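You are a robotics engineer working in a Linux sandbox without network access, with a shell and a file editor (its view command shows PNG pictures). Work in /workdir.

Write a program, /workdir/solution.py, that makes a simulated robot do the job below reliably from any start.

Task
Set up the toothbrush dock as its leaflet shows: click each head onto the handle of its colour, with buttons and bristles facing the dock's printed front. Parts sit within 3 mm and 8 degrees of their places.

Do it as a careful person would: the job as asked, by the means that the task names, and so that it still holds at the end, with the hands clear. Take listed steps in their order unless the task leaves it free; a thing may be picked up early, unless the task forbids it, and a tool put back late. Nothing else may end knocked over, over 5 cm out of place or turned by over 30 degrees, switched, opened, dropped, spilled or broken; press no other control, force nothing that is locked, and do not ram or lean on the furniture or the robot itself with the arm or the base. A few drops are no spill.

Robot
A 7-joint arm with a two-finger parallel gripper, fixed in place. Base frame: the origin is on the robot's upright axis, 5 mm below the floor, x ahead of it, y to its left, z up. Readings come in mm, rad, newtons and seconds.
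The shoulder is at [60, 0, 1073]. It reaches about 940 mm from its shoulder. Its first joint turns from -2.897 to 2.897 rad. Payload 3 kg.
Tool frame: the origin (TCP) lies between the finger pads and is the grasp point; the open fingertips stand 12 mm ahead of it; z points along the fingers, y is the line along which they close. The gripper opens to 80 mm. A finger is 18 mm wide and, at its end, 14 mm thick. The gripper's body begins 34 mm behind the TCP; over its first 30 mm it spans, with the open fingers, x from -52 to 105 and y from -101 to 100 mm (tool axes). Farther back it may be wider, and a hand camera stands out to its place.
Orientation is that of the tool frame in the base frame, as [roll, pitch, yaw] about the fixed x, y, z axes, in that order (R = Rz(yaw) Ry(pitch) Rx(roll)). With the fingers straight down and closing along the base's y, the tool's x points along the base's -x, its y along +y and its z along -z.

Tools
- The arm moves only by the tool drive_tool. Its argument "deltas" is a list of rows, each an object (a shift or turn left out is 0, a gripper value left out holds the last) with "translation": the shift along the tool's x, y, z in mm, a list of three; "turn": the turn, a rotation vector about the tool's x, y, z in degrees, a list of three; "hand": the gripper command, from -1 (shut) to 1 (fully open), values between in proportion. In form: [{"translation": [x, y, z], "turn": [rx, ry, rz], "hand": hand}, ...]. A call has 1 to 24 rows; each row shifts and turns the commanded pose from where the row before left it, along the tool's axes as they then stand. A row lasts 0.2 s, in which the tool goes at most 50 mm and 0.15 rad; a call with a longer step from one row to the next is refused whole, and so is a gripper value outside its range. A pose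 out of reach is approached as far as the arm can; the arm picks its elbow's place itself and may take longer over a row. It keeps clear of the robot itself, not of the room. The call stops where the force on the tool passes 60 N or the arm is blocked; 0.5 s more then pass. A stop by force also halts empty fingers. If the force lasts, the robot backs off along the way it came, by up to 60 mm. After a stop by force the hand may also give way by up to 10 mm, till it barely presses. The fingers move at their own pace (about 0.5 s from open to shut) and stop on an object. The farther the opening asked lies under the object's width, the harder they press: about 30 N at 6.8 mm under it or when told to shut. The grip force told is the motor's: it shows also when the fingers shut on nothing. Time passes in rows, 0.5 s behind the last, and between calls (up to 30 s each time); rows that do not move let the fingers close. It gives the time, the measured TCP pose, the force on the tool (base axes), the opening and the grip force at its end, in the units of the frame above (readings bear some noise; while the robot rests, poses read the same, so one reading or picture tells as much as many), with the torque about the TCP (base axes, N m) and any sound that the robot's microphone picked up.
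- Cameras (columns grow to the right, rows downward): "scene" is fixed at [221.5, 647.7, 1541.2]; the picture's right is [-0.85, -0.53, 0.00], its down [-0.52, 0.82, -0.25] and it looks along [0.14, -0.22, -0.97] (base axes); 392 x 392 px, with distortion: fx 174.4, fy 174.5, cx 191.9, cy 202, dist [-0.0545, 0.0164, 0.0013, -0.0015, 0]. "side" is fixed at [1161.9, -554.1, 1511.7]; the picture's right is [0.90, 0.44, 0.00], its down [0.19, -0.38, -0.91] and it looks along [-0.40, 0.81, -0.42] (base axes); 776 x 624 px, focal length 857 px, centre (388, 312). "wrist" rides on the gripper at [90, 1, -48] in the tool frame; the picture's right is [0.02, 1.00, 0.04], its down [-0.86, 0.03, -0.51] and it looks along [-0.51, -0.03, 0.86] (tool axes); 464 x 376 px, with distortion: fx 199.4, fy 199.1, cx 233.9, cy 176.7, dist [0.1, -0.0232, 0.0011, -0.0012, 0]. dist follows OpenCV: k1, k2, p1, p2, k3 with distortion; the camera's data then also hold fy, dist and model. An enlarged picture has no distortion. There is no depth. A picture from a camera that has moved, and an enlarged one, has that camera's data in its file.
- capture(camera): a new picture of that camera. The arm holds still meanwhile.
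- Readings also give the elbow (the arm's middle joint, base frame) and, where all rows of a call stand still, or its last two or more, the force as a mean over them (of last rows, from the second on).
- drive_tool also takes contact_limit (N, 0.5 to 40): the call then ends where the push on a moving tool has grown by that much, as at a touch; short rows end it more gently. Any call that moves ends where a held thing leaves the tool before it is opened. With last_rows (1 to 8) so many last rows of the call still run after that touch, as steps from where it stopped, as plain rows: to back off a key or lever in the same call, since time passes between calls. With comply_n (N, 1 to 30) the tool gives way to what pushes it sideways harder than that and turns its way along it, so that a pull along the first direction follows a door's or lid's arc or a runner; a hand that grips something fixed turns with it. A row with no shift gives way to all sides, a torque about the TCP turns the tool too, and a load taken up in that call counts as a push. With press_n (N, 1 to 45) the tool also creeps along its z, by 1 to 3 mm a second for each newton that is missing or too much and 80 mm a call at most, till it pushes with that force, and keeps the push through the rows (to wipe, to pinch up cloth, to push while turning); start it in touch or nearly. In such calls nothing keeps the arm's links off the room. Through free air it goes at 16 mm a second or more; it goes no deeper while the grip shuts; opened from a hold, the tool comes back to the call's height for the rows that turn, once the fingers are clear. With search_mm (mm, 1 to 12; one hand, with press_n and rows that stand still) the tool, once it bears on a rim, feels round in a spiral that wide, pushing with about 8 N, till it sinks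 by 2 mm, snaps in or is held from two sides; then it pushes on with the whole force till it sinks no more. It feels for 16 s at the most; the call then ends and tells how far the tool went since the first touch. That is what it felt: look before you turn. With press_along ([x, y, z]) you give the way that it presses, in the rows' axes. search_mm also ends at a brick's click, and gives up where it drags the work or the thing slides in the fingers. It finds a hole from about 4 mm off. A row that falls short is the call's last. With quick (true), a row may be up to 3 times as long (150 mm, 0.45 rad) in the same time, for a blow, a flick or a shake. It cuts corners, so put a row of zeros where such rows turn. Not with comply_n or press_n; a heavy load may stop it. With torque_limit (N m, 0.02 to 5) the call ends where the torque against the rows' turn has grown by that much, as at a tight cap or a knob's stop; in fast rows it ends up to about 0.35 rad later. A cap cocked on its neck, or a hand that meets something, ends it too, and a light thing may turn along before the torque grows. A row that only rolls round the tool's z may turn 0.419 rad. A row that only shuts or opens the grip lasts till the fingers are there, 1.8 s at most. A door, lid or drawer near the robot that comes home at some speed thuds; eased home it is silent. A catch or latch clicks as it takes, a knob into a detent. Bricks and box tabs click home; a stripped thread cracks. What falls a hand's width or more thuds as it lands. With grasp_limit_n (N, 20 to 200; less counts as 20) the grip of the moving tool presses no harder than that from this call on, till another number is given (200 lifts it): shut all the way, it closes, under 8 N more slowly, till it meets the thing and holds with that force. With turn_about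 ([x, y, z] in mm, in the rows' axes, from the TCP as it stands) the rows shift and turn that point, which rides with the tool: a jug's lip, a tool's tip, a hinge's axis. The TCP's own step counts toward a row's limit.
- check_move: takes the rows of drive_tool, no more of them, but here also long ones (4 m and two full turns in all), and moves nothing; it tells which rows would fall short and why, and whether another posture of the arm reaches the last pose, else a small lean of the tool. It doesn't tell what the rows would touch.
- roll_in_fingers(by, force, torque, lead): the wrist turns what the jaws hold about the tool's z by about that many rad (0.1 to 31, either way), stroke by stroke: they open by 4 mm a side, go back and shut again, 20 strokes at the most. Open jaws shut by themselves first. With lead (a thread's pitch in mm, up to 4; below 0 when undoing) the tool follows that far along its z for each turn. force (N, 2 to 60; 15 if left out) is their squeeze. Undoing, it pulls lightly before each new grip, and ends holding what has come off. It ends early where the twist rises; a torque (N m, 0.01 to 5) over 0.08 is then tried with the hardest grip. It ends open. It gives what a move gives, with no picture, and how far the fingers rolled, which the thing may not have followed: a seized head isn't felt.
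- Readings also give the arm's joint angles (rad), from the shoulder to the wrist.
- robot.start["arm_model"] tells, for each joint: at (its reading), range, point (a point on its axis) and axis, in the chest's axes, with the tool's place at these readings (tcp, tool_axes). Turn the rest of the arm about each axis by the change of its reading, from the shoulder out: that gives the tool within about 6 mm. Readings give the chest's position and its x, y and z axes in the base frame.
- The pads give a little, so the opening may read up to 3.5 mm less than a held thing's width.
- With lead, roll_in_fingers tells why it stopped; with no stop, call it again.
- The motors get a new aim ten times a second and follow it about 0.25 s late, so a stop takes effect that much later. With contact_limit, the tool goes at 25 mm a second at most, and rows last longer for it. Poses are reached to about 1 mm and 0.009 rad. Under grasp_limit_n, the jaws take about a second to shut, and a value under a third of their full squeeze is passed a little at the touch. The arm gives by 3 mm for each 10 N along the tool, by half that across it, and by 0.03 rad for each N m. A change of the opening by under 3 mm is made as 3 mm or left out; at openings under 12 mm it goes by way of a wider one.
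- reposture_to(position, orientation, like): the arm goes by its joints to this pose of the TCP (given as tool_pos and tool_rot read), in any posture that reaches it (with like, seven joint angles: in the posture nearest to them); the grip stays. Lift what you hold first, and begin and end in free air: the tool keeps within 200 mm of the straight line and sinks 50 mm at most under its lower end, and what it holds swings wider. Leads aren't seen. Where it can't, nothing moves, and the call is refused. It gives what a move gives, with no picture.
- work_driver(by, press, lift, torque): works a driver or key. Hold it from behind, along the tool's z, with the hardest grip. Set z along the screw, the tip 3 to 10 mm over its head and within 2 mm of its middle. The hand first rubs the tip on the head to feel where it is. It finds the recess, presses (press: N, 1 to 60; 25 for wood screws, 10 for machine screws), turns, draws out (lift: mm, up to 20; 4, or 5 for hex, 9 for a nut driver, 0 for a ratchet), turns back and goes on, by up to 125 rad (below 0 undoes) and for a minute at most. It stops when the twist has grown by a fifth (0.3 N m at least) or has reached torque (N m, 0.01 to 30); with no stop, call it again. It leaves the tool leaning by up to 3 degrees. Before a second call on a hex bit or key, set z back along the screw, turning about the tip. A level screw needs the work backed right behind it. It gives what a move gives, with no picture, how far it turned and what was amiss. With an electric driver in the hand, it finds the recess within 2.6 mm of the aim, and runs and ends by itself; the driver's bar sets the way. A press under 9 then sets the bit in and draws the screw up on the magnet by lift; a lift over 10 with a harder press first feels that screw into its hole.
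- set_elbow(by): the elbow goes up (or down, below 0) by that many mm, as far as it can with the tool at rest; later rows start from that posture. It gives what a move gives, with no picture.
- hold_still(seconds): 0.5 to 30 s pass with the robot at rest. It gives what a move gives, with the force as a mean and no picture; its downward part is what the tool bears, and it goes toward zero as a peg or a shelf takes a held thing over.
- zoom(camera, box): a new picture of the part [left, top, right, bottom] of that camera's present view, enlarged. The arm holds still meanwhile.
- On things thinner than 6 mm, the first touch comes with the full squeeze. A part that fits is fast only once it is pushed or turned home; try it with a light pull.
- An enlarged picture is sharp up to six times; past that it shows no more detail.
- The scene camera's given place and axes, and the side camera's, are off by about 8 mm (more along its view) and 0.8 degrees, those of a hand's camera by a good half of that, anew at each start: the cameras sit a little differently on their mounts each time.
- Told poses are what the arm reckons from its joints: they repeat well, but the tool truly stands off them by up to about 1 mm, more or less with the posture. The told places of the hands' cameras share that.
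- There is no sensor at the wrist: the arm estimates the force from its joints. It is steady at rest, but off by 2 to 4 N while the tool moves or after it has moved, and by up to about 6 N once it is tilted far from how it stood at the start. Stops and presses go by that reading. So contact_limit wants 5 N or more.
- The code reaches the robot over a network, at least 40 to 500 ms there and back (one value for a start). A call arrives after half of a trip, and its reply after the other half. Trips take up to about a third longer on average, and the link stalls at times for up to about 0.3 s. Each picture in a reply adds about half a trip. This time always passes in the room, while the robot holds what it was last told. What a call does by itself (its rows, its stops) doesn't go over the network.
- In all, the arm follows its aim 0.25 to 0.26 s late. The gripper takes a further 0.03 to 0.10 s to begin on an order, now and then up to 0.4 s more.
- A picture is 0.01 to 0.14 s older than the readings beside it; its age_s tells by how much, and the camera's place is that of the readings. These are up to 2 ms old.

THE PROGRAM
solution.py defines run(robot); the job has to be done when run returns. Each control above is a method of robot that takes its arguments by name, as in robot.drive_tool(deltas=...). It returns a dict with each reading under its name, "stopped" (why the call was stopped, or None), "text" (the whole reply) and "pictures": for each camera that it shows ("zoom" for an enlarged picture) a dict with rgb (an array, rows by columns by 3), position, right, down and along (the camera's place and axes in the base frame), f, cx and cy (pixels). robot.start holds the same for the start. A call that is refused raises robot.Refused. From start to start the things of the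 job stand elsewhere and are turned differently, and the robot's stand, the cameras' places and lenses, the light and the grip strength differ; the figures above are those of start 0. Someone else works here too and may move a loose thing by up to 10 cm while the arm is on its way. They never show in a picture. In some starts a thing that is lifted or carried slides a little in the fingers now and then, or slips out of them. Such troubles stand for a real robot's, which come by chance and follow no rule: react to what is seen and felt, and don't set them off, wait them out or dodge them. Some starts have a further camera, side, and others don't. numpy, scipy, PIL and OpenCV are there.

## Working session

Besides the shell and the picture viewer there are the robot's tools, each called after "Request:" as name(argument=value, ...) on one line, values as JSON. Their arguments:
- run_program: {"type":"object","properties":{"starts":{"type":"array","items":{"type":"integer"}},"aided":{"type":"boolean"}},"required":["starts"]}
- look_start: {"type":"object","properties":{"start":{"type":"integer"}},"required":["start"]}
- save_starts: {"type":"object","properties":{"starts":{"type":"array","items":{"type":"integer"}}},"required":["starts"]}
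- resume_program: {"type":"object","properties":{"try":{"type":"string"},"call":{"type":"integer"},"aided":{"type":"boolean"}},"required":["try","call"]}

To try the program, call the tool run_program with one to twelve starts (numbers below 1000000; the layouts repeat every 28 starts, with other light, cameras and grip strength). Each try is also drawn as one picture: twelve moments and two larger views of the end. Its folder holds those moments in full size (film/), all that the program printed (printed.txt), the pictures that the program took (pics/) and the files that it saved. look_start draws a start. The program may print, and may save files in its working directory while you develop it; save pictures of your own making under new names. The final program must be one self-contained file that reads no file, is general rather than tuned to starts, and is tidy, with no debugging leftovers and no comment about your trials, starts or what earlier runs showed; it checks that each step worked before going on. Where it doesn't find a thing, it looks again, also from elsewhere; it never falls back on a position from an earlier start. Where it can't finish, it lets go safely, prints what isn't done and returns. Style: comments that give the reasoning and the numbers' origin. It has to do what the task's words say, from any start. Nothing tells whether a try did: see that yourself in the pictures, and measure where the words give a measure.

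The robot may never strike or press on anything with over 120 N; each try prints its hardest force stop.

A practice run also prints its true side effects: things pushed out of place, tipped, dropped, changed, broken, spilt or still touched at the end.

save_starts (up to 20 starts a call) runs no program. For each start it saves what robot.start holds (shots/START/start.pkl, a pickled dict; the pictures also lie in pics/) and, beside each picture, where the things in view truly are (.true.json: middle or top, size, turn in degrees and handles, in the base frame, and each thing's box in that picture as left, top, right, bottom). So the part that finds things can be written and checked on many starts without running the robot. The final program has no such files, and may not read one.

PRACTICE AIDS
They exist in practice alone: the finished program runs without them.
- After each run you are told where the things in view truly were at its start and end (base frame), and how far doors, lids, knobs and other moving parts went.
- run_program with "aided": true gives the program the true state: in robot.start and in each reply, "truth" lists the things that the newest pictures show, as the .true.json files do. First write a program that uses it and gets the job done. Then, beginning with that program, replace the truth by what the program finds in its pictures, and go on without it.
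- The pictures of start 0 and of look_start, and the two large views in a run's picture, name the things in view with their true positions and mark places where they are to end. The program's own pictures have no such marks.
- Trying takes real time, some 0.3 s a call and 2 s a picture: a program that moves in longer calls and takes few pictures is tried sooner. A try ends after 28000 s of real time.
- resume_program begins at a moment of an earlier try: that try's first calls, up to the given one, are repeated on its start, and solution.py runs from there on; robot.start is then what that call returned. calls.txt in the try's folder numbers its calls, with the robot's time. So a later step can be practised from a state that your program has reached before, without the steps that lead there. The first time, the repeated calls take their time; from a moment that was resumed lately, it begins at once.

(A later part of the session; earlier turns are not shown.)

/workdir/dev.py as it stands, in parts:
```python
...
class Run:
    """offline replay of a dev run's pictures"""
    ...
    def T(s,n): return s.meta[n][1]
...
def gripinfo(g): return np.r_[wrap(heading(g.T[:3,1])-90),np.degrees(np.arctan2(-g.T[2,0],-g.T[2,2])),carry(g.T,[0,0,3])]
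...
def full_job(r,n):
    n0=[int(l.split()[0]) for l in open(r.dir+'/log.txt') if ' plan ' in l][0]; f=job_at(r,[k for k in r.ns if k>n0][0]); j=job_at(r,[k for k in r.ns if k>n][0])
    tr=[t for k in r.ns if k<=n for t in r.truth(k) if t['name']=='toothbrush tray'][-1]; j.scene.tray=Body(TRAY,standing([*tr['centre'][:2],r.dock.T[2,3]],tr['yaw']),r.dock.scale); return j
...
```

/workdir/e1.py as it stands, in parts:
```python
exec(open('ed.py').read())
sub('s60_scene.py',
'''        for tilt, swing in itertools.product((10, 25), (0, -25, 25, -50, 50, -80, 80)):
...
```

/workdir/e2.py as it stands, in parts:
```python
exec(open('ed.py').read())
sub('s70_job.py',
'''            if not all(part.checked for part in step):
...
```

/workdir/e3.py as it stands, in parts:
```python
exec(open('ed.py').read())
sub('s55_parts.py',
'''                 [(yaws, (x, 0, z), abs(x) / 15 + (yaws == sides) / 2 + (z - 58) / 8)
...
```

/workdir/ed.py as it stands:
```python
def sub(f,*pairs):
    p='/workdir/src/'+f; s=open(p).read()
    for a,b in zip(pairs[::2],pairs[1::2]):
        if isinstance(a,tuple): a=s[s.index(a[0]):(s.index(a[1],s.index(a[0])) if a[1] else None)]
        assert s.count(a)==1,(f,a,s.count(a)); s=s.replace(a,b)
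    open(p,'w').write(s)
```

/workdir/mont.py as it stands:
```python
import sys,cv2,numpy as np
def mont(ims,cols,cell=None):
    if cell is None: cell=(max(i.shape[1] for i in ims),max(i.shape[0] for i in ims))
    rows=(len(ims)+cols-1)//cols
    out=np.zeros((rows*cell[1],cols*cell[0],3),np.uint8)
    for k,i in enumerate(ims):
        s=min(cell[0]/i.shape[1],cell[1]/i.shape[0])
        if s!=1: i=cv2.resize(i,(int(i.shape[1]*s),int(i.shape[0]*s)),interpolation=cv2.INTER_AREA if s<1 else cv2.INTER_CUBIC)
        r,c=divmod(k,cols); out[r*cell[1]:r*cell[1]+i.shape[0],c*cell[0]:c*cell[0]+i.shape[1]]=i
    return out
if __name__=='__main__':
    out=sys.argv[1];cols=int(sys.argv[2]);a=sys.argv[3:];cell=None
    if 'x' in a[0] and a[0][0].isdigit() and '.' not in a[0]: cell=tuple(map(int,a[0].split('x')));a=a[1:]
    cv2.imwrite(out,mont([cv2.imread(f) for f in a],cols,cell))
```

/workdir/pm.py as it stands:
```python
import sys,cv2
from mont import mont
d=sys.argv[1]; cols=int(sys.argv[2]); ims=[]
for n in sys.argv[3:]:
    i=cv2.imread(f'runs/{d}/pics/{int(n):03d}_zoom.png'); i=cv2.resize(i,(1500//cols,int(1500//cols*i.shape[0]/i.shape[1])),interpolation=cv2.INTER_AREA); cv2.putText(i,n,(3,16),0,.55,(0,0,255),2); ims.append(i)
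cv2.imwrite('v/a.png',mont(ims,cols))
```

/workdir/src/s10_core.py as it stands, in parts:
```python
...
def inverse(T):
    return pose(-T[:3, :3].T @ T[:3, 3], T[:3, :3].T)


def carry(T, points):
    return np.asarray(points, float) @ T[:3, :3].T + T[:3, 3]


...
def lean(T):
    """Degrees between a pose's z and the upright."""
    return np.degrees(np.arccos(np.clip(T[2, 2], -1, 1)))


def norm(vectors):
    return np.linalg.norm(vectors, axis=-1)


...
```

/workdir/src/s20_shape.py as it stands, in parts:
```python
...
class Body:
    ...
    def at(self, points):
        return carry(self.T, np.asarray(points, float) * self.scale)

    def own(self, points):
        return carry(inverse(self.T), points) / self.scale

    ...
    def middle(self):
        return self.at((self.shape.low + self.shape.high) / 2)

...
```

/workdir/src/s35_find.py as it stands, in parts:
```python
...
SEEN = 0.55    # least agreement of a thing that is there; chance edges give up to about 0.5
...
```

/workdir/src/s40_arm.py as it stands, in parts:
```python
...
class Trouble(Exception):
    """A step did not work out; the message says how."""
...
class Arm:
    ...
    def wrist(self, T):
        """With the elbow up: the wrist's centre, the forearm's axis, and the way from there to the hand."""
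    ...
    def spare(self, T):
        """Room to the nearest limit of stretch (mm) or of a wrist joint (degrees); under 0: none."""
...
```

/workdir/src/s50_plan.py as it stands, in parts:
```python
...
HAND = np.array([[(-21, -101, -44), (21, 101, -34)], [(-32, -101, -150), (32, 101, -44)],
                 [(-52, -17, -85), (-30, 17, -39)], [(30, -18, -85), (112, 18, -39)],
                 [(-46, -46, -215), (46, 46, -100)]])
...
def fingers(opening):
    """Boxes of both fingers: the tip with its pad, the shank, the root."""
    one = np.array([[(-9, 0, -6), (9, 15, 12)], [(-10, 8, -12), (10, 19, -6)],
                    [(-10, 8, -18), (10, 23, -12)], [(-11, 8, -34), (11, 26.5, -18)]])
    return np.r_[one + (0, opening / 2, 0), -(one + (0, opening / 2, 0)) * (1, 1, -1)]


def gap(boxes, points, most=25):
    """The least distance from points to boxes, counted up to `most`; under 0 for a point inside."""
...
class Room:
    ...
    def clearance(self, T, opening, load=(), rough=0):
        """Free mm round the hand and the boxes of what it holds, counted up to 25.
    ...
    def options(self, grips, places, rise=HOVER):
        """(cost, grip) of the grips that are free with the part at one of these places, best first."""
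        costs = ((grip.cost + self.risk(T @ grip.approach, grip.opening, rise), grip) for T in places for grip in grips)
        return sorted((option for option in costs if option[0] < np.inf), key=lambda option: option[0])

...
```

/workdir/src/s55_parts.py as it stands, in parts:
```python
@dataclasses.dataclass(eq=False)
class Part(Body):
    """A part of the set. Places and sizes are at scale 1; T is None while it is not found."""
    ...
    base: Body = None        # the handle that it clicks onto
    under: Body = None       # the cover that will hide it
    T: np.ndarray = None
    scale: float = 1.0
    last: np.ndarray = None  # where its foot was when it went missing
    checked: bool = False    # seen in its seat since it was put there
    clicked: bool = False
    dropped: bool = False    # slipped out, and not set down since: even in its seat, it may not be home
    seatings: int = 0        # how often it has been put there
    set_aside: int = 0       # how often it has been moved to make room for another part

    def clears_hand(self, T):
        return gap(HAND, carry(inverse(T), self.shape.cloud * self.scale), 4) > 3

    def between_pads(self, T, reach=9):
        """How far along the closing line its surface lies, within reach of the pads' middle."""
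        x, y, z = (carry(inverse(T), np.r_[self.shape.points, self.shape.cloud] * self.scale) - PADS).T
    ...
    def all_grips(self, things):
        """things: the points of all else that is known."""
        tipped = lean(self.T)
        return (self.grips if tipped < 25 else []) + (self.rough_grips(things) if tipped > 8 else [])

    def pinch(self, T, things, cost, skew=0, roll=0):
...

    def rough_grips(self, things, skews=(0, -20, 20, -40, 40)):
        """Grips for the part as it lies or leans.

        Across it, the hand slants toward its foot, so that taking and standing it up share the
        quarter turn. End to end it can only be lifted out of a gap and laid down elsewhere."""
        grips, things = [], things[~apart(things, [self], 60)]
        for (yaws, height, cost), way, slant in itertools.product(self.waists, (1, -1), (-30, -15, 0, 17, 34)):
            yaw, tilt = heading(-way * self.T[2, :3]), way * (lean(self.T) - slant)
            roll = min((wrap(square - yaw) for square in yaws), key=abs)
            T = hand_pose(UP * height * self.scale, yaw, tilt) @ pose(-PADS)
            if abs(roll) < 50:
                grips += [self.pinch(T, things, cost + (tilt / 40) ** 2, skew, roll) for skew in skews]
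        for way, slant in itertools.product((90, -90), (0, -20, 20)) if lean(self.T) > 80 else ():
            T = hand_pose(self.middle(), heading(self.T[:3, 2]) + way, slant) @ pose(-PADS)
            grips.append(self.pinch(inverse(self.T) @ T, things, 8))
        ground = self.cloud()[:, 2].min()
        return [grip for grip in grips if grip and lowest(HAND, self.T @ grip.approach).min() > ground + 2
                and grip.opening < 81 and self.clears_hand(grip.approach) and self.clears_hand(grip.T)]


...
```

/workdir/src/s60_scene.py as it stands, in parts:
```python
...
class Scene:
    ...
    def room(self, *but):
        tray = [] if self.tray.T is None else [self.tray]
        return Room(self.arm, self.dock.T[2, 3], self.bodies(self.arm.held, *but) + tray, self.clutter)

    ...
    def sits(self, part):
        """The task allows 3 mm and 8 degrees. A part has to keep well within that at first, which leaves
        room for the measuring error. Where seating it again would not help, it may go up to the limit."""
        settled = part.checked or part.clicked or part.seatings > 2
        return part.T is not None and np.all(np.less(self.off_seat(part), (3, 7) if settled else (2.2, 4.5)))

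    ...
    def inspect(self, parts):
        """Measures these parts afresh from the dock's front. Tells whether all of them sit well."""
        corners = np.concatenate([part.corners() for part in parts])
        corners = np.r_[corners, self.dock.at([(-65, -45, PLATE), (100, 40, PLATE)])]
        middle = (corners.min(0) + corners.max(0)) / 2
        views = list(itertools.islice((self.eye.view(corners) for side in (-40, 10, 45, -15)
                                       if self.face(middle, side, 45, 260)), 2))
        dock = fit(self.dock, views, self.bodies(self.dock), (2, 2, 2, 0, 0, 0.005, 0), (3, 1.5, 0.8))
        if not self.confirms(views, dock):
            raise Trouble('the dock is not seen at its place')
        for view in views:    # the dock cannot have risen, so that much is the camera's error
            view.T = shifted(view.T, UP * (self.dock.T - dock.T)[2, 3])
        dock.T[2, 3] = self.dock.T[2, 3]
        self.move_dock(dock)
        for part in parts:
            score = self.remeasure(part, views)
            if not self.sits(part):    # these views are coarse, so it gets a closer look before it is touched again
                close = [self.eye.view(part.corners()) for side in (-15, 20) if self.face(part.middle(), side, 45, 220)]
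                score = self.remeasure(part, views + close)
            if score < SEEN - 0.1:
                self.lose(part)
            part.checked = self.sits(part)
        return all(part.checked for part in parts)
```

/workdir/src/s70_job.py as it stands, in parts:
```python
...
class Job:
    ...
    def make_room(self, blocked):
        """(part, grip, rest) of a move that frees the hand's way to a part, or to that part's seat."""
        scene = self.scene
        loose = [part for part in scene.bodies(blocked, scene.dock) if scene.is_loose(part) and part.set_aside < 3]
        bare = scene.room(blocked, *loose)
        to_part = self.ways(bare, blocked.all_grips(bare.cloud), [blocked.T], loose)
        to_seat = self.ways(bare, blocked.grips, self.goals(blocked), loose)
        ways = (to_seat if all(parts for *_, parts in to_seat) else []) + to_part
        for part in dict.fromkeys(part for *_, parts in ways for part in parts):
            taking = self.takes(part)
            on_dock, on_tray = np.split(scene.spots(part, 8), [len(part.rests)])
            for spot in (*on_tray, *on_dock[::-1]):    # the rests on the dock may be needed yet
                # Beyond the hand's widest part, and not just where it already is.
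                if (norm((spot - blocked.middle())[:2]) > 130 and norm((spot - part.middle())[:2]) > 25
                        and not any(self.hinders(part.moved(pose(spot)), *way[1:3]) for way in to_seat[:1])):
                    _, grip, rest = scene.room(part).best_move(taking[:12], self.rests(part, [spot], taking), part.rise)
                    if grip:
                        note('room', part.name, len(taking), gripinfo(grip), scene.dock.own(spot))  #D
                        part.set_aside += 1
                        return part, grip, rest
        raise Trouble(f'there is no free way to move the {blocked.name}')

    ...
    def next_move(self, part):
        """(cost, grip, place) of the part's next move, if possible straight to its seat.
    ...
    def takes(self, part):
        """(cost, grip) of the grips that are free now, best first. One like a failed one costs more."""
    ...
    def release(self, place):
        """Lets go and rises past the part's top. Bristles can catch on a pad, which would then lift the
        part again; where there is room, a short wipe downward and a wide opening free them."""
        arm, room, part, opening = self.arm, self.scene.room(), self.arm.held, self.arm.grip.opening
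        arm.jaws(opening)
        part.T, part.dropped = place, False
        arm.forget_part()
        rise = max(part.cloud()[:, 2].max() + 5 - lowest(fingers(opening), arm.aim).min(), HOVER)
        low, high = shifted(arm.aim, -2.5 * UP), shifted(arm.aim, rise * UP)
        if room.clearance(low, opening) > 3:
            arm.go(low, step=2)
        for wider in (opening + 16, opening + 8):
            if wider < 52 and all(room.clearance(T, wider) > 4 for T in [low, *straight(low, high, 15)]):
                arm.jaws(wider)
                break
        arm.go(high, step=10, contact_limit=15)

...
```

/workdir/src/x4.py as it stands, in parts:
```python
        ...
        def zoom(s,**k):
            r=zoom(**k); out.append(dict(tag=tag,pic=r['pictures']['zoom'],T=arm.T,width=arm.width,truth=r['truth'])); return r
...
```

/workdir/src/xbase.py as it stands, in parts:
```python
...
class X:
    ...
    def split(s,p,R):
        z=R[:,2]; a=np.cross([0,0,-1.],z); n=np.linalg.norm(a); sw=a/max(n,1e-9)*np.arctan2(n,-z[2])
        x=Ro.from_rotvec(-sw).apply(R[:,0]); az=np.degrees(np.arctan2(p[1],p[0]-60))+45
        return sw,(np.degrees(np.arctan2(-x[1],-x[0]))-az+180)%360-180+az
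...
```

Request:
run_program(starts=[48,49,14,31], aided=true)

```text
start 48: the program ran to its end; ended at 1119 s after 547 calls; force stops 0; side effects: none; picture: runs/042_start48/film.png
truly, at the start (base frame, mm): toothbrush dock middle [675.0, 295.0, 832.0], turned -66.0 degrees; teal toothbrush handle middle [559.0, 625.0, 883.0], turned 10.0 degrees; pink toothbrush handle middle [533.0, 680.0, 883.0], turned -107.0 degrees; yellow brush head middle [508.0, 536.0, 846.0], turned -151.0 degrees; yellow brush head middle [473.0, 600.0, 846.0], turned 3.0 degrees; clear brush cover middle [567.0, 558.0, 853.0], turned 83.0 degrees; floss box middle [498.0, 494.0, 835.0], turned -91.0 degrees; toothpaste tube middle [540.0, 448.0, 868.0], turned 159.0 degrees; rinse cup middle [630.0, 493.0, 849.0], turned 0.0 degrees; teal brush head middle [482.0, 561.0, 846.0], turned -111.0 degrees; pink brush head middle [463.0, 628.0, 846.0], turned 127.0 degrees; toothbrush dock leaflet middle [871.0, -68.0, 943.0], turned -61.0 degrees
truly, at the end (base frame, mm): toothbrush dock middle [675.0, 295.0, 832.0], turned -66.0 degrees; teal toothbrush handle middle [666.0, 339.0, 899.0], turned -63.0 degrees; pink toothbrush handle middle [687.0, 290.0, 899.0], turned -68.0 degrees; yellow brush head middle [729.0, 226.0, 869.0], turned -67.0 degrees; yellow brush head middle [720.0, 248.0, 869.0], turned -67.0 degrees; clear brush cover middle [725.0, 238.0, 869.0], turned -66.0 degrees; floss box middle [670.0, 227.0, 851.0], turned 114.0 degrees; toothpaste tube middle [705.0, 173.0, 883.0], turned -66.0 degrees; rinse cup middle [631.0, 394.0, 864.0], turned -100.0 degrees; teal brush head middle [666.0, 339.0, 979.0], turned -66.0 degrees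; pink brush head middle [687.0, 290.0, 979.0], turned -66.0 degrees; print key middle [844.0, 347.0, 854.0], slid to -0.0 (shut 0.0, open 2.0); next name key middle [839.0, 381.0, 854.0], slid to -0.0 (shut 0.0, open 2.0); printer power key middle [833.0, 414.0, 854.0], slid to -0.0 (shut 0.0, open 2.0); teaspoon middle [773.0, 466.0, 817.0], turned 27.0 degrees; label printer middle [897.0, 373.0, 832.0], turned -80.0 degrees
truly, parts that move: scale tare button slides from 0 (shut) to 2 (open) mm: -0 at the start, -0 to -0 on the way, -0 at the end; print key slides from 0 (shut) to 2 (open) mm: -0 at the start, -0 to -0 on the way, -0 at the end; next name key slides from 0 (shut) to 2 (open) mm: -0 at the start, -0 to -0 on the way, -0 at the end; printer power key slides from 0 (shut) to 2 (open) mm: -0 at the start, -0 to -0 on the way, -0 at the end; tape cover turns from 0 (shut) to 115 (open) degrees: -0 at the start, -0 to -0 on the way, -0 at the end; left drawer slides from 0 (shut) to 340 (open) mm: 0 at the start, 0 to 0 on the way, 0 at the end

start 49: the program ran to its end; ended at 1377 s after 743 calls; force stops 0; side effects: none; picture: runs/042_start49/film.png
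truly, at the start (base frame, mm): toothbrush dock middle [543.0, 399.0, 837.0], turned -26.0 degrees; teal toothbrush handle middle [252.0, 644.0, 886.0], turned 38.0 degrees; pink toothbrush handle middle [205.0, 678.0, 886.0], turned -93.0 degrees; yellow brush head middle [217.0, 530.0, 850.0], turned -101.0 degrees; yellow brush head middle [160.0, 615.0, 850.0], turned 152.0 degrees; clear brush cover middle [297.0, 596.0, 857.0], turned 129.0 degrees; floss box middle [260.0, 509.0, 839.0], turned -43.0 degrees; toothpaste tube middle [317.0, 485.0, 871.0], turned 166.0 degrees; rinse cup middle [347.0, 543.0, 853.0], turned -50.0 degrees; teal brush head middle [207.0, 568.0, 850.0], turned -47.0 degrees; pink brush head middle [158.0, 582.0, 850.0], turned 42.0 degrees; toothbrush tray middle [258.0, 583.0, 825.0], turned -36.0 degrees
truly, at the end (base frame, mm): toothbrush dock middle [543.0, 399.0, 837.0], turned -26.0 degrees; teal toothbrush handle middle [509.0, 425.0, 901.0], turned -30.0 degrees; pink toothbrush handle middle [556.0, 403.0, 901.0], turned -22.0 degrees; yellow brush head middle [625.0, 382.0, 872.0], turned -26.0 degrees; yellow brush head middle [605.0, 392.0, 872.0], turned -27.0 degrees; clear brush cover middle [616.0, 387.0, 872.0], turned -27.0 degrees; floss box middle [581.0, 346.0, 854.0], turned 154.0 degrees; toothpaste tube middle [639.0, 328.0, 886.0], turned -26.0 degrees; rinse cup middle [450.0, 445.0, 867.0], turned -37.0 degrees; teal brush head middle [509.0, 425.0, 978.0], turned -27.0 degrees; pink brush head middle [555.0, 402.0, 978.0], turned -26.0 degrees; print key middle [644.0, 556.0, 860.0], slid to -0.0 (shut 0.0, open 2.0); next name key middle [629.0, 587.0, 860.0], slid to -0.0 (shut 0.0, open 2.0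); printer power key middle [614.0, 618.0, 860.0], slid to -0.0 (shut 0.0, open 2.0); label printer middle [687.0, 595.0, 837.0], turned -64.0 degrees; tape cover middle [718.0, 630.0, 859.0], turned to -0.0 degrees (shut 0.0, open 115.0)
truly, parts that move: print key slides from 0 (shut) to 2 (open) mm: -0 at the start, -0 to -0 on the way, -0 at the end; next name key slides from 0 (shut) to 2 (open) mm: -0 at the start, -0 to -0 on the way, -0 at the end; printer power key slides from 0 (shut) to 2 (open) mm: -0 at the start, -0 to -0 on the way, -0 at the end; tape cover turns from 0 (shut) to 115 (open) degrees: -0 at the start, -0 to -0 on the way, -0 at the end; scale tare button slides from 0 (shut) to 2 (open) mm: -0 at the start, -0 to -0 on the way, -0 at the end; left drawer slides from 0 (shut) to 340 (open) mm: 0 at the start, 0 to 0 on the way, 0 at the end; thermometer key slides from 0 (shut) to 2 (open) mm: -0 at the start, -0 to -0 on the way, -0 at the end

start 14: the program ran to its end; ended at 1213 s after 634 calls; force stops 0; side effects: none; picture: runs/042_start14/film.png
truly, at the start (base frame, mm): toothbrush dock middle [650.0, 149.0, 842.0], turned -62.0 degrees; teal toothbrush handle middle [493.0, 465.0, 893.0], turned -46.0 degrees; pink toothbrush handle middle [472.0, 522.0, 893.0], turned -135.0 degrees; yellow brush head middle [362.0, 503.0, 856.0], turned 129.0 degrees; yellow brush head middle [407.0, 365.0, 856.0], turned -156.0 degrees; clear brush cover middle [511.0, 383.0, 864.0], turned -136.0 degrees; floss box middle [444.0, 348.0, 845.0], turned -71.0 degrees; toothpaste tube middle [457.0, 290.0, 878.0], turned -38.0 degrees; rinse cup middle [539.0, 323.0, 859.0], turned -72.0 degrees; teal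 brush head middle [392.0, 464.0, 856.0], turned -18.0 degrees; pink brush head middle [414.0, 421.0, 856.0], turned -104.0 degrees; toothbrush dock leaflet middle [818.0, -207.0, 953.0], turned -57.0 degrees
truly, at the end (base frame, mm): toothbrush dock middle [650.0, 149.0, 842.0], turned -62.0 degrees; teal toothbrush handle middle [637.0, 191.0, 909.0], turned -64.0 degrees; pink toothbrush handle middle [662.0, 145.0, 909.0], turned -60.0 degrees; yellow brush head middle [708.0, 84.0, 879.0], turned -62.0 degrees; yellow brush head middle [698.0, 105.0, 879.0], turned -62.0 degrees; clear brush cover middle [705.0, 95.0, 879.0], turned -63.0 degrees; floss box middle [650.0, 81.0, 861.0], turned -62.0 degrees; toothpaste tube middle [688.0, 30.0, 893.0], turned 118.0 degrees; rinse cup middle [598.0, 245.0, 874.0], turned -76.0 degrees; teal brush head middle [636.0, 191.0, 989.0], turned -60.0 degrees; pink brush head middle [662.0, 145.0, 989.0], turned -62.0 degrees; print key middle [821.0, 204.0, 864.0], slid to -0.0 (shut 0.0, open 2.0); next name key middle [809.0, 236.0, 864.0], slid to -0.0 (shut 0.0, open 2.0); printer power key middle [796.0, 268.0, 864.0], slid to -0.0 (shut 0.0, open 2.0); label printer middle [867.0, 240.0, 842.0], turned -68.0 degrees; teaspoon middle [751.0, 330.0, 828.0], turned 48.0 degrees
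truly, parts that move: printer power key slides from 0 (shut) to 2 (open) mm: -0 at the start, -0 to -0 on the way, -0 at the end; next name key slides from 0 (shut) to 2 (open) mm: -0 at the start, -0 to -0 on the way, -0 at the end; print key slides from 0 (shut) to 2 (open) mm: -0 at the start, -0 to -0 on the way, -0 at the end; left drawer slides from 0 (shut) to 340 (open) mm: 0 at the start, 0 to 0 on the way, 0 at the end; scale tare button slides from 0 (shut) to 2 (open) mm: -0 at the start, -0 to -0 on the way, -0 at the end; thermometer key slides from 0 (shut) to 2 (open) mm: -0 at the start, -0 to -0 on the way, -0 at the end; tape cover turns from 0 (shut) to 115 (open) degrees: -0 at the start, -0 to -0 on the way, -0 at the end

start 31: the program ran to its end; ended at 353 s after 148 calls; force stops 0; side effects: none; picture: runs/042_start31/film.png
truly, at the start (base frame, mm): toothbrush dock middle [648.0, 204.0, 839.0], turned -43.0 degrees; teal toothbrush handle middle [443.0, 534.0, 892.0], turned 34.0 degrees; pink toothbrush handle middle [395.0, 574.0, 892.0], turned -77.0 degrees; yellow brush head middle [337.0, 490.0, 853.0], turned 154.0 degrees; yellow brush head middle [388.0, 434.0, 853.0], turned -77.0 degrees; clear brush cover middle [472.0, 487.0, 861.0], turned -173.0 degrees; floss box middle [460.0, 406.0, 842.0], turned -140.0 degrees; toothpaste tube middle [502.0, 359.0, 876.0], turned -130.0 degrees; rinse cup middle [549.0, 431.0, 856.0], turned 4.0 degrees; teal brush head middle [360.0, 460.0, 853.0], turned 27.0 degrees; pink brush head middle [427.0, 427.0, 853.0], turned -122.0 degrees; toothbrush tray middle [445.0, 468.0, 826.0], turned -40.0 degrees; scale tare button middle [572.0, 534.0, 835.0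], slid to -0.0 (shut 0.0, open 2.0); tumbler middle [687.0, 485.0, 862.0], turned -91.0 degrees; left drawer middle [586.0, 305.0, 670.0], slid to 0.0 (shut 0.0, open 340.0)
truly, at the end (base frame, mm): toothbrush dock middle [648.0, 205.0, 839.0], turned -43.0 degrees; teal toothbrush handle middle [443.0, 534.0, 892.0], turned 34.0 degrees; pink toothbrush handle middle [395.0, 574.0, 892.0], turned -77.0 degrees; yellow brush head middle [704.0, 125.0, 843.0], turned -15.0 degrees; yellow brush head middle [388.0, 434.0, 853.0], turned -77.0 degrees; clear brush cover middle [472.0, 487.0, 861.0], turned -173.0 degrees; floss box middle [460.0, 406.0, 842.0], turned -140.0 degrees; toothpaste tube middle [502.0, 359.0, 876.0], turned -130.0 degrees; rinse cup middle [549.0, 431.0, 856.0], turned 4.0 degrees; teal brush head middle [360.0, 460.0, 853.0], turned 27.0 degrees; pink brush head middle [427.0, 427.0, 853.0], turned -122.0 degrees; print key middle [853.0, 229.0, 860.0], slid to -0.0 (shut 0.0, open 2.0); next name key middle [841.0, 261.0, 860.0], slid to -0.0 (shut 0.0, open 2.0); printer power key middle [830.0, 293.0, 860.0], slid to -0.0 (shut 0.0, open 2.0); label printer middle [900.0, 263.0, 838.0], turned -70.0 degrees; tape cover middle [934.0, 294.0, 860.0], turned to -0.0 degrees (shut 0.0, open 115.0)
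truly, parts that move: scale tare button slides from 0 (shut) to 2 (open) mm: -0 at the start, -0 to -0 on the way, -0 at the end; left drawer slides from 0 (shut) to 340 (open) mm: 0 at the start, 0 to 0 on the way, 0 at the end; print key slides from 0 (shut) to 2 (open) mm: -0 at the start, -0 to -0 on the way, -0 at the end; next name key slides from 0 (shut) to 2 (open) mm: -0 at the start, -0 to -0 on the way, -0 at the end; printer power key slides from 0 (shut) to 2 (open) mm: -0 at the start, -0 to -0 on the way, -0 at the end; tape cover turns from 0 (shut) to 115 (open) degrees: -0 at the start, -0 to -0 on the way, -0 at the end; thermometer key slides from 0 (shut) to 1 (open) mm: -0 at the start, -0 to -0 on the way, -0 at the end
Stopped: there is no free way to move the right yellow head.
Not done: the right yellow head has not been seen in its place.
Not done: the left yellow head has not been seen in its place.
Not done: the cover has not been seen in its place.
Not done: the toothpaste tube has not been seen in its place.
Not done: the floss box has not been seen in its place.
Not done: the cup has not been seen in its place.
Not done: the teal handle has not been seen in its place.
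Not done: the pink handle has not been seen in its place.
Not done: the teal head has not been seen in its place.
Not done: the pink head has not been seen in its place.
```

```bash
cd /workdir; python3 jd.py 042; grep -v "found\|   push" runs/042_start31/log.txt | cut -c1-140 | sed -n '4,32p'; python3 - <<'EOF'
import glob,re,collections,numpy as np,os
R=collections.defaultdict(list)
for d in glob.glob('/workdir/runs/042*'):
    for l in open(d+'/log.txt'):
        m=re.match(r'\d+ inspect [a-z ]*?(\w+) (\d) ([\d.]+) ([\d.]+) ([\d.]+) err (\S+) (\S+) (\S+) yaw (\S+)',l)
        if m: R[m[1],m[2]].append([float(x) for x in m.groups()[2:]])
np.set_printoptions(precision=2,suppress=True)
for k in sorted(R):
    v=np.array(R[k]); print(k,len(v),'minscore',v[:,0].min(),'maxoff',v[:,1].max(),'rms',np.sqrt((v[:,3:]**2).mean(0)),'maxyaw',abs(v[:,-1]).max())
d='/workdir/runs/042_start31'
z=[int(l.split()[0]) for l in open(d+'/calls.txt') if 'zoom' in l]
p=sorted(int(os.path.basename(f).split('_')[0]) for f in glob.glob(d+'/pics/*zoom.png'))
print([x for x in zip(p,z) if x[1]>68])
EOF
```

```text
042_start14 worst 1.4 2 [] snaps 2 634 
042_start31 worst 455.4 87 ['teal toothbrush handle 342.1 77', 'pink toothbrush handle 455.4 34', 'clear brush cover 402.0 50'] snaps 0 148 Stopped: there is no free way to move the right yellow head.|Not done:
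     103 TROUBLE a move ended early (stopped in row 24: the held thing left the tool; the commanded pose is now the measured one)
     107 MOVED yellow brush head 208.62 [567.0 281.0 869.0] [704.0 125.0 843.0] -15.00 90 tcp [601.2 190.6 1065.4]
     130 fallen! right yellow head 5 0.94 err -0.4 0.0 -0.1 yaw 2 tilt 90/90
     130 TROUBLE there is no free way to move the right yellow head
     137 TROUBLE there is no free way to move the right yellow head
     142 TROUBLE there is no free way to move the right yellow head
     147 TROUBLE there is no free way to move the right yellow head
042_start48 worst 1.3 3 [] snaps 2 547 
042_start49 worst 1.9 4 [] snaps 2 743 
     255 MOVED rinse cup 64.33 [347.0 543.0 853.0] [284.0 556.0 853.0] -51.00 0 tcp [259.2 509.5 901.5]
     255 TROUBLE something near the floss box has been moved
     259 MOVED rinse cup 4.12 [284.0 556.0 853.0] [280.0 557.0 853.0] -51.00 0 tcp [503.3 381.9 1067.6]
     319 MOVED floss box 56.12 [582.0 348.0 869.0] [560.0 312.0 832.0] -27.00 119 tcp [281.9 557.7 927.3]
     362 TROUBLE the floss box was not found
     401 fallen! floss box 5 0.99 err 0.6 0.2 -0.1 yaw 0 tilt 118/119
     429 MOVED floss box 108.89 [560.0 312.0 832.0] [352.0 566.0 827.0] 109.00 90 tcp [276.0 452.8 1168.3]
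     449 fallen! floss box 5 0.96 err 0.9 0.4 0.0 yaw -1 tilt 90/90
59 plan right yellow head 1 9.73 [-90.0 -10.0 0.0 0.0 58.8] [-112.0 0.0 20.0] 0.00
63  review teal handle 0.60 41.81
63  review pink handle 0.55 56.02
64  turn 0.88 0.00 err -0.3 0.0 0.9 yaw -0 tilt 0/0 err -0.3 -0.0 1.0 yaw -0 tilt 0/0
65  see [0.0 0.3 0.5 0.0 0.0 -0.2] 0.88 err -0.3 0.1 0.9 yaw -0 tilt 0/0
68  see [-0.0 -0.0 -0.3 0.0 0.0 -0.0] 0.89 err -0.3 0.1 0.7 yaw -0 tilt 0/0
71  shut 11.20 12.96 66.40
75  held [-0.6 0.4 -0.2 0.3 0.3 0.0] 0.86 err 0.0 0.1 0.1 yaw -0 tilt 0/0 11.20 67.40
76  base [-0.1 -0.1 -0.3 0.0 -0.0 -0.0] 0.73
78  held [0.1 0.2 -0.1 0.2 0.0 0.0] 0.86 err -0.8 0.3 0.2 yaw -0 tilt 0/0 11.20 66.90
79  base [-0.2 -0.0 -0.2 -0.0 0.0 0.0] 0.82
90 plan right yellow head 1 2.27 [0.0 0.0 0.0 -2.9 58.8] [88.0 24.0 28.0] 0.01
94  turn 0.92 -0.00 err 0.3 -0.1 0.5 yaw 1 tilt 0/0 err 0.3 -0.1 0.5 yaw 1 tilt 0/0
95  see [-0.2 0.5 0.3 0.0 0.0 0.8] 0.92 err 0.3 -0.0 0.5 yaw 0 tilt 0/0
98  see [0.2 -0.1 -0.3 0.0 0.0 0.6] 0.93 err 0.4 0.1 0.2 yaw 1 tilt 0/0
101  shut 11.80 12.76 67.10
103 !! stopped in row 24: the held thing left the tool; the commanded pose is now the measured one []
103 TROUBLE a move ended early (stopped in row 24: the held thing left the tool; the commanded pose is now the measured one)
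107 MOVED yellow brush head 208.62 [567.0 281.0 869.0] [704.0 125.0 843.0] -15.00 90 tcp [601.2 190.6 1065.4]
109 confirm 0.89
109 dock anew 0 0 [647.9 204.5 816.2]
120 tray 0.79 [444.5 469.0 816.0] []
120 fallen? right yellow head 0.92 err -0.4 0.0 -0.4 yaw 178 tilt 90/90
130 fallen! right yellow head 5 0.94 err -0.4 0.0 -0.1 yaw 2 tilt 90/90
130 plan right yellow head 1 inf None None None
130 TROUBLE there is no free way to move the right yellow head
137 confirm 0.91
137 dock anew 0 0 [647.8 204.5 816.2]
137 plan right yellow head 1 inf None None None
('box', '2') 7 minscore 0.0 maxoff 0.98 rms [ 8.15 12.85  8.94  0.38] maxyaw 1.0
('box', '4') 7 minscore 0.0 maxoff 1.15 rms [ 8.17 12.85  8.89  0.38] maxyaw 1.0
('cover', '2') 6 minscore 0.45 maxoff 1.7 rms [0.69 0.28 0.81 0.91] maxyaw 1.0
('cover', '4') 6 minscore 0.53 maxoff 1.62 rms [0.73 0.24 0.69 0.82] maxyaw 2.0
('cup', '2') 7 minscore 0.9 maxoff 1.29 rms [ 0.55  0.57  1.31 11.03] maxyaw 12.0
('cup', '4') 7 minscore 0.91 maxoff 1.22 rms [ 0.65  0.4   1.44 10.8 ] maxyaw 13.0
('handle', '2') 14 minscore 0.76 maxoff 1.11 rms [0.97 0.41 1.47 1.6 ] maxyaw 3.0
('handle', '4') 14 minscore 0.82 maxoff 1.09 rms [0.95 0.39 1.28 1.2 ] maxyaw 2.0
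('head', '2') 12 minscore 0.73 maxoff 1.31 rms [0.99 0.37 1.44 2.61] maxyaw 6.0
('head', '4') 12 minscore 0.76 maxoff 1.51 rms [0.89 0.37 1.31 0.87] maxyaw 2.0
('tube', '2') 7 minscore 0.85 maxoff 0.77 rms [1.41 0.38 1.37 0.53] maxyaw 1.0
('tube', '4') 7 minscore 0.87 maxoff 0.84 rms [1.18 0.42 1.22 0.65] maxyaw 1.0
[(94, 75), (95, 76), (97, 78), (98, 79), (115, 93), (116, 94), (117, 95), (120, 98), (131, 107), (133, 109), (136, 112), (139, 114), (141, 116), (143, 118), (145, 120), (149, 123), (152, 126), (155, 128), (157, 130), (163, 135), (166, 137), (169, 140), (172, 142), (175, 145), (177, 147)]
```

```bash
cd /workdir; python3 pm.py 042_start31 4 149 152 155 157; grep "inspect cover" runs/042*/log.txt | cut -c1-120; awk '$1>=250 && $1<=365' runs/042_start49/log.txt | grep -v found | cut -c1-130
```

```text
runs/042_start14/log.txt:216 inspect cover 2 0.50 0.40 1.00 err 0.2 -0.0 1.0 yaw 1 tilt 0/0
runs/042_start14/log.txt:220 inspect cover 4 0.59 0.87 1.69 err 0.7 0.2 0.5 yaw 2 tilt 0/0
runs/042_start14/log.txt:600 inspect cover 2 0.45 1.12 0.54 err -1.0 0.4 1.4 yaw 1 tilt 0/0
runs/042_start14/log.txt:604 inspect cover 4 0.53 0.94 0.65 err -0.8 -0.1 1.3 yaw 0 tilt 0/0
runs/042_start48/log.txt:213 inspect cover 2 0.86 0.91 1.66 err 0.8 0.1 -0.3 yaw 1 tilt 0/0
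runs/042_start48/log.txt:217 inspect cover 4 0.88 0.99 1.47 err 0.5 0.2 -0.5 yaw 0 tilt 0/0
runs/042_start48/log.txt:513 inspect cover 2 0.82 1.70 0.43 err -0.2 0.2 -0.1 yaw 0 tilt 0/0
runs/042_start48/log.txt:517 inspect cover 4 0.86 1.62 0.53 err -0.1 -0.1 -0.6 yaw 0 tilt 1/0
runs/042_start49/log.txt:212 inspect cover 2 0.84 0.80 0.52 err 0.6 -0.5 0.7 yaw 1 tilt 0/0
runs/042_start49/log.txt:216 inspect cover 4 0.85 0.88 0.42 err 0.8 -0.5 0.5 yaw 0 tilt 0/0
runs/042_start49/log.txt:709 inspect cover 2 0.84 0.60 0.60 err 0.9 0.0 0.6 yaw 1 tilt 0/0
runs/042_start49/log.txt:713 inspect cover 4 0.86 0.93 0.20 err 1.1 -0.1 0.3 yaw 0 tilt 0/0
250 plan floss box 1 13.22 [90.0 -50.0 0.0 0.0 34.3] [62.0 -33.0 20.0] 0.00
255 MOVED rinse cup 64.33 [347.0 543.0 853.0] [284.0 556.0 853.0] -51.00 0 tcp [259.2 509.5 901.5]
255  review cup 0.00 78.95
255 TROUBLE something near the floss box has been moved
259 MOVED rinse cup 4.12 [284.0 556.0 853.0] [280.0 557.0 853.0] -51.00 0 tcp [503.3 381.9 1067.6]
261 confirm 0.80
261 dock anew 0 0 [543.4 399.1 816.4]
282 tray 0.73 [258.1 584.4 815.4] [[258.0, 583.0, 825.0]]
282 plan floss box 1 13.04 [90.0 -50.0 0.0 0.0 34.3] [62.0 -33.0 20.0] 0.00
287  see [-0.2 0.5 0.0 0.0 0.0 0.3] 0.74 err -0.1 -0.3 0.9 yaw -0 tilt 0/0
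290  see [-0.1 0.1 0.1 0.0 0.0 0.1] 0.75 err -0.2 -0.4 0.9 yaw -0 tilt 0/0
293  shut 35.20 35.26 43.80
298  held [-0.1 0.1 0.2 -0.0 -0.0 -0.1] 0.88 err 0.7 -0.6 0.6 yaw -0 tilt 0/0 35.20 44.80
299  base [0.5 -0.6 -0.2 0.0 0.0 0.0] 0.87
301  held [-0.1 9.7 -1.6 15.4 0.1 -0.2] 0.76 err -1.3 -4.8 -1.4 yaw -0 tilt 16/0 35.20 44.60
302  base [0.5 -0.8 -0.2 0.0 0.0 0.0] 0.82
307    push 6.28 6.18 -0.10 [-0.5 0.1]
308    push 3.28 4.08 3.10 [-0.5 -0.3]
309    push 0.28 3.98 9.63 [-0.6 -0.5]
310    push -2.72 3.88 16.66 [-0.5 -0.7]
314 plan cup 1 2.38 [120.0 0.0 0.0 0.0 59.4] [-112.0 0.0 20.0] 0.00
319 MOVED floss box 56.12 [582.0 348.0 869.0] [560.0 312.0 832.0] -27.00 119 tcp [281.9 557.7 927.3]
320  see [-0.1 -0.1 0.3 0.0 0.0 -0.5] 0.96 err 1.1 0.3 0.5 yaw 10 tilt 0/0
323  see [0.2 -0.1 0.2 0.0 0.0 0.0] 0.96 err 1.3 0.2 0.7 yaw 11 tilt 0/0
326  shut 51.50 52.26 16.10
329  held [-0.3 -0.2 0.2 0.0 -0.0 -0.0] 0.86 err 0.4 0.0 1.8 yaw 10 tilt 0/0 51.50 16.70
330  base [0.1 -0.3 -0.0 0.0 0.0 0.0] 0.92
332  held [-0.1 -0.1 -0.1 0.0 -0.0 -0.0] 0.91 err 0.7 0.7 1.5 yaw 10 tilt 0/0 51.50 16.60
333  base [0.2 -0.1 0.0 0.0 0.0 0.0] 0.91
338    push 4.42 4.20 -0.33 [-0.0 -0.0]
339    push 1.42 1.20 -0.52 [-0.0 0.1]
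340    push -1.58 -0.20 3.22 [0.3 0.2]
341    push -4.58 -0.20 7.67 [0.5 0.5]
350 confirm 0.77
350 inspect toothpaste tube 2 0.86 0.32 0.90 err 2.0 -0.4 0.8 yaw 0 tilt 0/0
354 inspect toothpaste tube 4 0.90 0.46 0.89 err 1.8 -0.5 0.6 yaw 0 tilt 0/0
354 inspect floss box 2 0.00 0.00 0.00 err 21.5 34.0 23.4 yaw 1 tilt 0/119
358 inspect floss box 4 0.00 0.00 0.00 err 21.5 34.0 23.4 yaw 1 tilt 0/119
358 inspect cup 2 0.91 0.50 0.37 err 0.5 0.8 1.2 yaw 10 tilt 0/0
362 inspect cup 4 0.91 0.26 0.52 err 0.8 0.3 1.2 yaw 9 tilt 1/0
```

View /workdir/v/a.png

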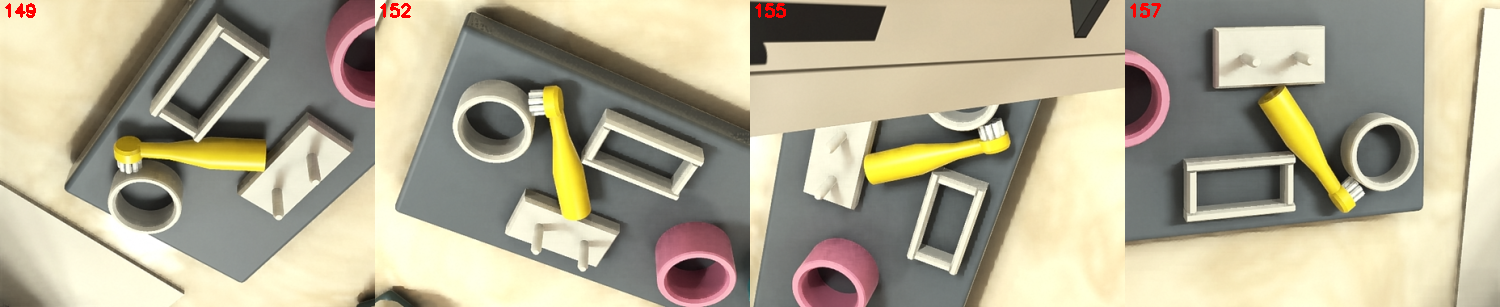

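```bash
cd /workdir && cat > t13.py <<'EOF'
exec(open('dev.py').read())
r=Run('042_start31'); j=full_job(r,131); p=j.P['right yellow head']; room=j.scene.room(p)
print(r.dock.own(p.T[:3,3]),r.dock.own(p.at((0,0,60))),r.dock.scale)
t=time.time(); G=p.all_grips(room.cloud); print(len(G),time.time()-t)
for g in G: print(gripinfo(g),round(g.cost,1),round(g.opening,1),room.clearance(p.T@g.approach,g.opening).round(1),j.arm.spare(p.T@g.approach).round(0),g.rights)
p.waists=[(range(360),z,0) for z in range(4,62,3)]
G=p.rough_grips(room.cloud,(0,-10,10,-20,20,-30,30,-40,40)); print(len(G))
for c,g in room.options(G,[p.T])[:14]: print(gripinfo(g),round(g.cost,1),round(c,1),round(g.opening,1),room.clearance(p.T@g.approach,g.opening).round(1),g.rights)
EOF
python3 t13.py
```

```text
[76.11  7.07 27.24] [109.58 -42.72  26.86] 0.9967945219217748
1 0.9639205932617188
[-174.     56.37    9.21    0.97    8.91] 23.2 25.4 -9.9 13.0 False
17
[   6.   -120.37    9.04    0.95   12.9 ] 27.9 36.4 26.6 2.4 False
[   6.   -120.37    9.02    0.95    9.91] 27.9 36.6 26.3 2.4 False
```

```bash
cd /workdir && cat >> t13.py <<'EOF'
print()
for g in G:
    T=p.T@g.approach; boxes=np.array([*HAND,*fingers(g.opening)])
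    print(gripinfo(g),'cost',round(g.cost,1),'open',round(g.opening,1),'known %.1f clutter %.1f wrist %.1f spare %.0f'%(gap(boxes,carry(inverse(T),room.cloud)),gap(boxes,carry(inverse(T),room.clutter),50),np.min(norm(room.coarse-j.arm.wrist(T)[0]))-80,j.arm.spare(T)))
c=r.dock.own(room.clutter); c=c[(abs(c[:,0]-100)<130)&(abs(c[:,1])<130)]; print(len(c),c.min(0),c.max(0))
EOF
python3 t13.py | tail -19
```

```text
[-174.     56.37   10.18    1.07    3.92] cost 34.9 open 26.2 known 2.9 clutter -10.8 wrist 106.2 spare 6
[-174.     56.37   10.18    1.07    3.92] cost 36.1 open 29.8 known 2.5 clutter -1.3 wrist 112.8 spare 1
[-174.     56.37   10.2     1.07    6.91] cost 33.7 open 24.4 known 2.3 clutter -19.3 wrist 93.0 spare 13
[-174.     56.37    7.71    0.81    6.93] cost 20.7 open 28.8 known 2.4 clutter -12.1 wrist 104.5 spare 6
[   6.   -120.37    7.51    0.79    6.93] cost 28.3 open 30.2 known 2.4 clutter 0.1 wrist 77.5 spare 43
[-174.     90.37    6.74    0.71    9.92] cost 22.8 open 30.3 known 2.2 clutter -4.2 wrist 77.3 spare -19
[-174.     73.37    8.97    0.94    9.91] cost 35.3 open 29.7 known 2.9 clutter -8.7 wrist 99.1 spare -11
[-174.     56.37    8.42    0.88    9.91] cost 19.8 open 26.0 known 2.4 clutter -20.1 wrist 91.9 spare 13
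[-174.     56.37    7.73    0.81    9.92] cost 20.7 open 29.5 known 2.3 clutter -12.5 wrist 104.5 spare 7
[   6.   -120.37    9.02    0.95    9.91] cost 27.9 open 26.3 known 2.4 clutter 11.4 wrist 91.0 spare 57
[  6.   -90.37   6.74   0.71   9.92] cost 22.8 open 30.3 known 2.2 clutter -4.2 wrist 77.3 spare 29
[  6.   -73.37   8.97   0.94   9.91] cost 35.3 open 29.7 known 2.9 clutter -8.7 wrist 99.1 spare 11
[-174.     73.37    8.98    0.94   12.9 ] cost 34.1 open 26.5 known 2.6 clutter -13.2 wrist 91.9 spare 1
[-174.     56.37    7.75    0.81   12.91] cost 19.5 open 26.5 known 2.4 clutter -20.4 wrist 91.7 spare 13
[   6.   -120.37    9.04    0.95   12.9 ] cost 27.9 open 26.6 known 2.4 clutter 9.3 wrist 89.8 spare 59
[  6.   -73.37   8.98   0.94  12.9 ] cost 34.1 open 26.5 known 2.6 clutter -13.2 wrist 91.9 spare 14
[-174.     56.37   10.25    1.08   15.88] cost 33.7 open 25.7 known 2.6 clutter -21.0 wrist 92.3 spare 14
1902 [ 123.83 -129.64   32.15] [229.98 127.91 266.03]
```

```bash
cd /workdir && cat > /tmp/e.py <<'EOF'
exec(open('ed.py').read())
sub('s55_parts.py',
"""        return (self.grips if tipped < 25 else []) + (self.rough_grips(things) if tipped > 8 else [])
""","""        search = (range(-40, 41, 10), (0, -3, 3, -6, 6), (-45, *SLANTS)) if self.hemmed else ()
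        return (self.grips if tipped < 25 else []) + (self.rough_grips(things, *search) if tipped > 8 else [])
""",
"skews=(0, -20, 20, -40, 40)):","skews=(0, -20, 20, -40, 40), nudges=(0,), slants=SLANTS):",
"""        for (yaws, height, cost), way, slant in itertools.product(self.waists, (1, -1), (-30, -15, 0, 17, 34)):
""","""        waists = [(yaws, z + nudge, cost + abs(nudge) / 2) for yaws, z, cost in self.waists for nudge in nudges]
        for (yaws, height, cost), way, slant in itertools.product(waists, (1, -1), slants):
""",
"""@dataclasses.dataclass(eq=False)
class Part(Body):""","""SLANTS = (-30, -15, 0, 17, 34)    # of the hand over a lying part, toward that part's foot


@dataclasses.dataclass(eq=False)
class Part(Body):""",
"""    seatings: int = 0 ""","""    hemmed: bool = False     # no move has been found for it, so a slow, fine search for grips is due
    seatings: int = 0 """)
sub('s70_job.py',"part.T, part.dropped = place, False","part.T, part.dropped, part.hemmed = place, False, False",
"""        raise Trouble(f'there is no free way to move""","""        blocked.hemmed = True
        raise Trouble(f'there is no free way to move""")
sub('s60_scene.py',"""            if not self.sits(part):    # these views are coarse, so it gets a closer look before it is touched again
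""","""            # These views are too coarse to be sure of a round part's turn, or to touch a part again.
            if part.period == 360 or score < SEEN or not self.sits(part):
""")
EOF
python3 /tmp/e.py; cat > t14.py <<'EOF'
exec(open('dev.py').read())
import re
note=lambda *a:0
for d in sorted(glob.glob('runs/02[4-9]*')+glob.glob('runs/0[34]*'))[int(sys.argv[1])::2]:
    try: L=open(d+'/log.txt').read()
    except: continue
    seen=set()
    for m in re.finditer(r'(\d+) TROUBLE there is no free way to move the (.*)',L):
        if m[2] in seen: continue
        seen.add(m[2])
        try: r=Run(d[5:]); j=full_job(r,int(m[1])); p=j.P[m[2]]; assert p.T is not None
        except Exception as e: print(d,m[2],'skip'); continue
        out=[]
        for p.hemmed in (False,True):
            t=time.time(); mv=j.next_move(p); out.append((len(j.takes(p)),round(float(mv[0]),1),mv[1] and gripinfo(mv[1]).round().tolist(),mv[1] and round(lean(mv[2])),round(time.time()-t)))
            if mv[1]: break
        print(d[5:],m[1],m[2],r.dock.own(p.middle()).round(),round(lean(p.T)),out,flush=True)
EOF
(timeout 550 python3 t14.py 0 > /tmp/a0 2>&1 & timeout 550 python3 t14.py 1 > /tmp/a1 2>&1; wait); cat /tmp/a0 /tmp/a1
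```

```text
025_start32 535 teal head [-290.  -38.   11.] 87 [(0, inf, None, None, 3), (0, inf, None, None, 33)]
026_start33 100 right yellow head [75. -8. 27.] 90 [(1, 54.5, [-180.0, -120.0, -13.0, -3.0, 62.0], 90, 5)]
026_start33 210 left yellow head [75. -8. 28.] 89 [(0, inf, None, None, 3), (0, inf, None, None, 26)]
026_start38 204 right yellow head [-17. -35.  25.] 97 [(3, 22.8, [90.0, -80.0, 0.0, 9.0, 61.0], 0, 4)]
026_start38 383 left yellow head [-18. -34.  25.] 97 [(0, inf, None, None, 4), (0, inf, None, None, 37)]
027_start59 445 right yellow head [-39. -33.  27.] 88 [(0, inf, None, None, 2), (6, inf, None, None, 28)]
027_start63 340 left yellow head [79.  3. 28.] 94 [(0, inf, None, None, 2), (0, inf, None, None, 16)]
027_start63 567 cover [37. 80. 29.] 108 [(4, 43.6, [-90.0, 91.0, 0.0, 4.0, 45.0], 108, 8)]
031_start89 912 floss box [-243.  -55.   25.] 0 [(38, inf, None, None, 4), (38, inf, None, None, 4)]
032_start91 311 floss box [-86. -37.  32.] 90 [(115, 26.4, [-90.0, -73.0, 0.0, -11.0, 36.0], 0, 9)]
038_start43 1154 pink head [44. 87.  7.] 91 [(0, inf, None, None, 3), (0, inf, None, None, 25)]
025_start29 1245 teal head [-43.  17. 101.] 176 [(0, inf, None, None, 6), (0, inf, None, None, 55)]
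026_start30 494 left yellow head [ 14. -43.  25.] 97 [(2, 60.0, [-90.0, 63.0, -0.0, 10.0, 56.0], 97, 6)]
026_start30 1091 right yellow head [ 14. -43.  25.] 97 [(0, inf, None, None, 4), (0, inf, None, None, 42)]
026_start36 288 right yellow head [-19. -33.  29.] 96 [(13, 23.9, [-180.0, -79.0, -8.0, -3.0, 55.0], 0, 5)]
026_start36 517 cover [-191.   29.   17.] 91 [(3, 30.3, [90.0, 74.0, -0.0, -15.0, 64.0], 91, 6)]
027_start56 514 left yellow head [-415.  -16.   11.] 95 [(0, inf, None, None, 2), (0, inf, None, None, 16)]
027_start56 573 cover [-54. 129.  32.] 93 [(0, inf, None, None, 0), (0, inf, None, None, 4)]
027_start62 521 left yellow head [42. 11. 28.] 86 [(0, inf, None, None, 2), (1, inf, None, None, 27)]
037_start70 101 right yellow head [108.  -9.  28.] 92 [(0, inf, None, None, 2), (0, inf, None, None, 16)]
042_start31 130 right yellow head [ 96. -20.  27.] 90 [(0, inf, None, None, 2), (3, inf, None, None, 27)]
```

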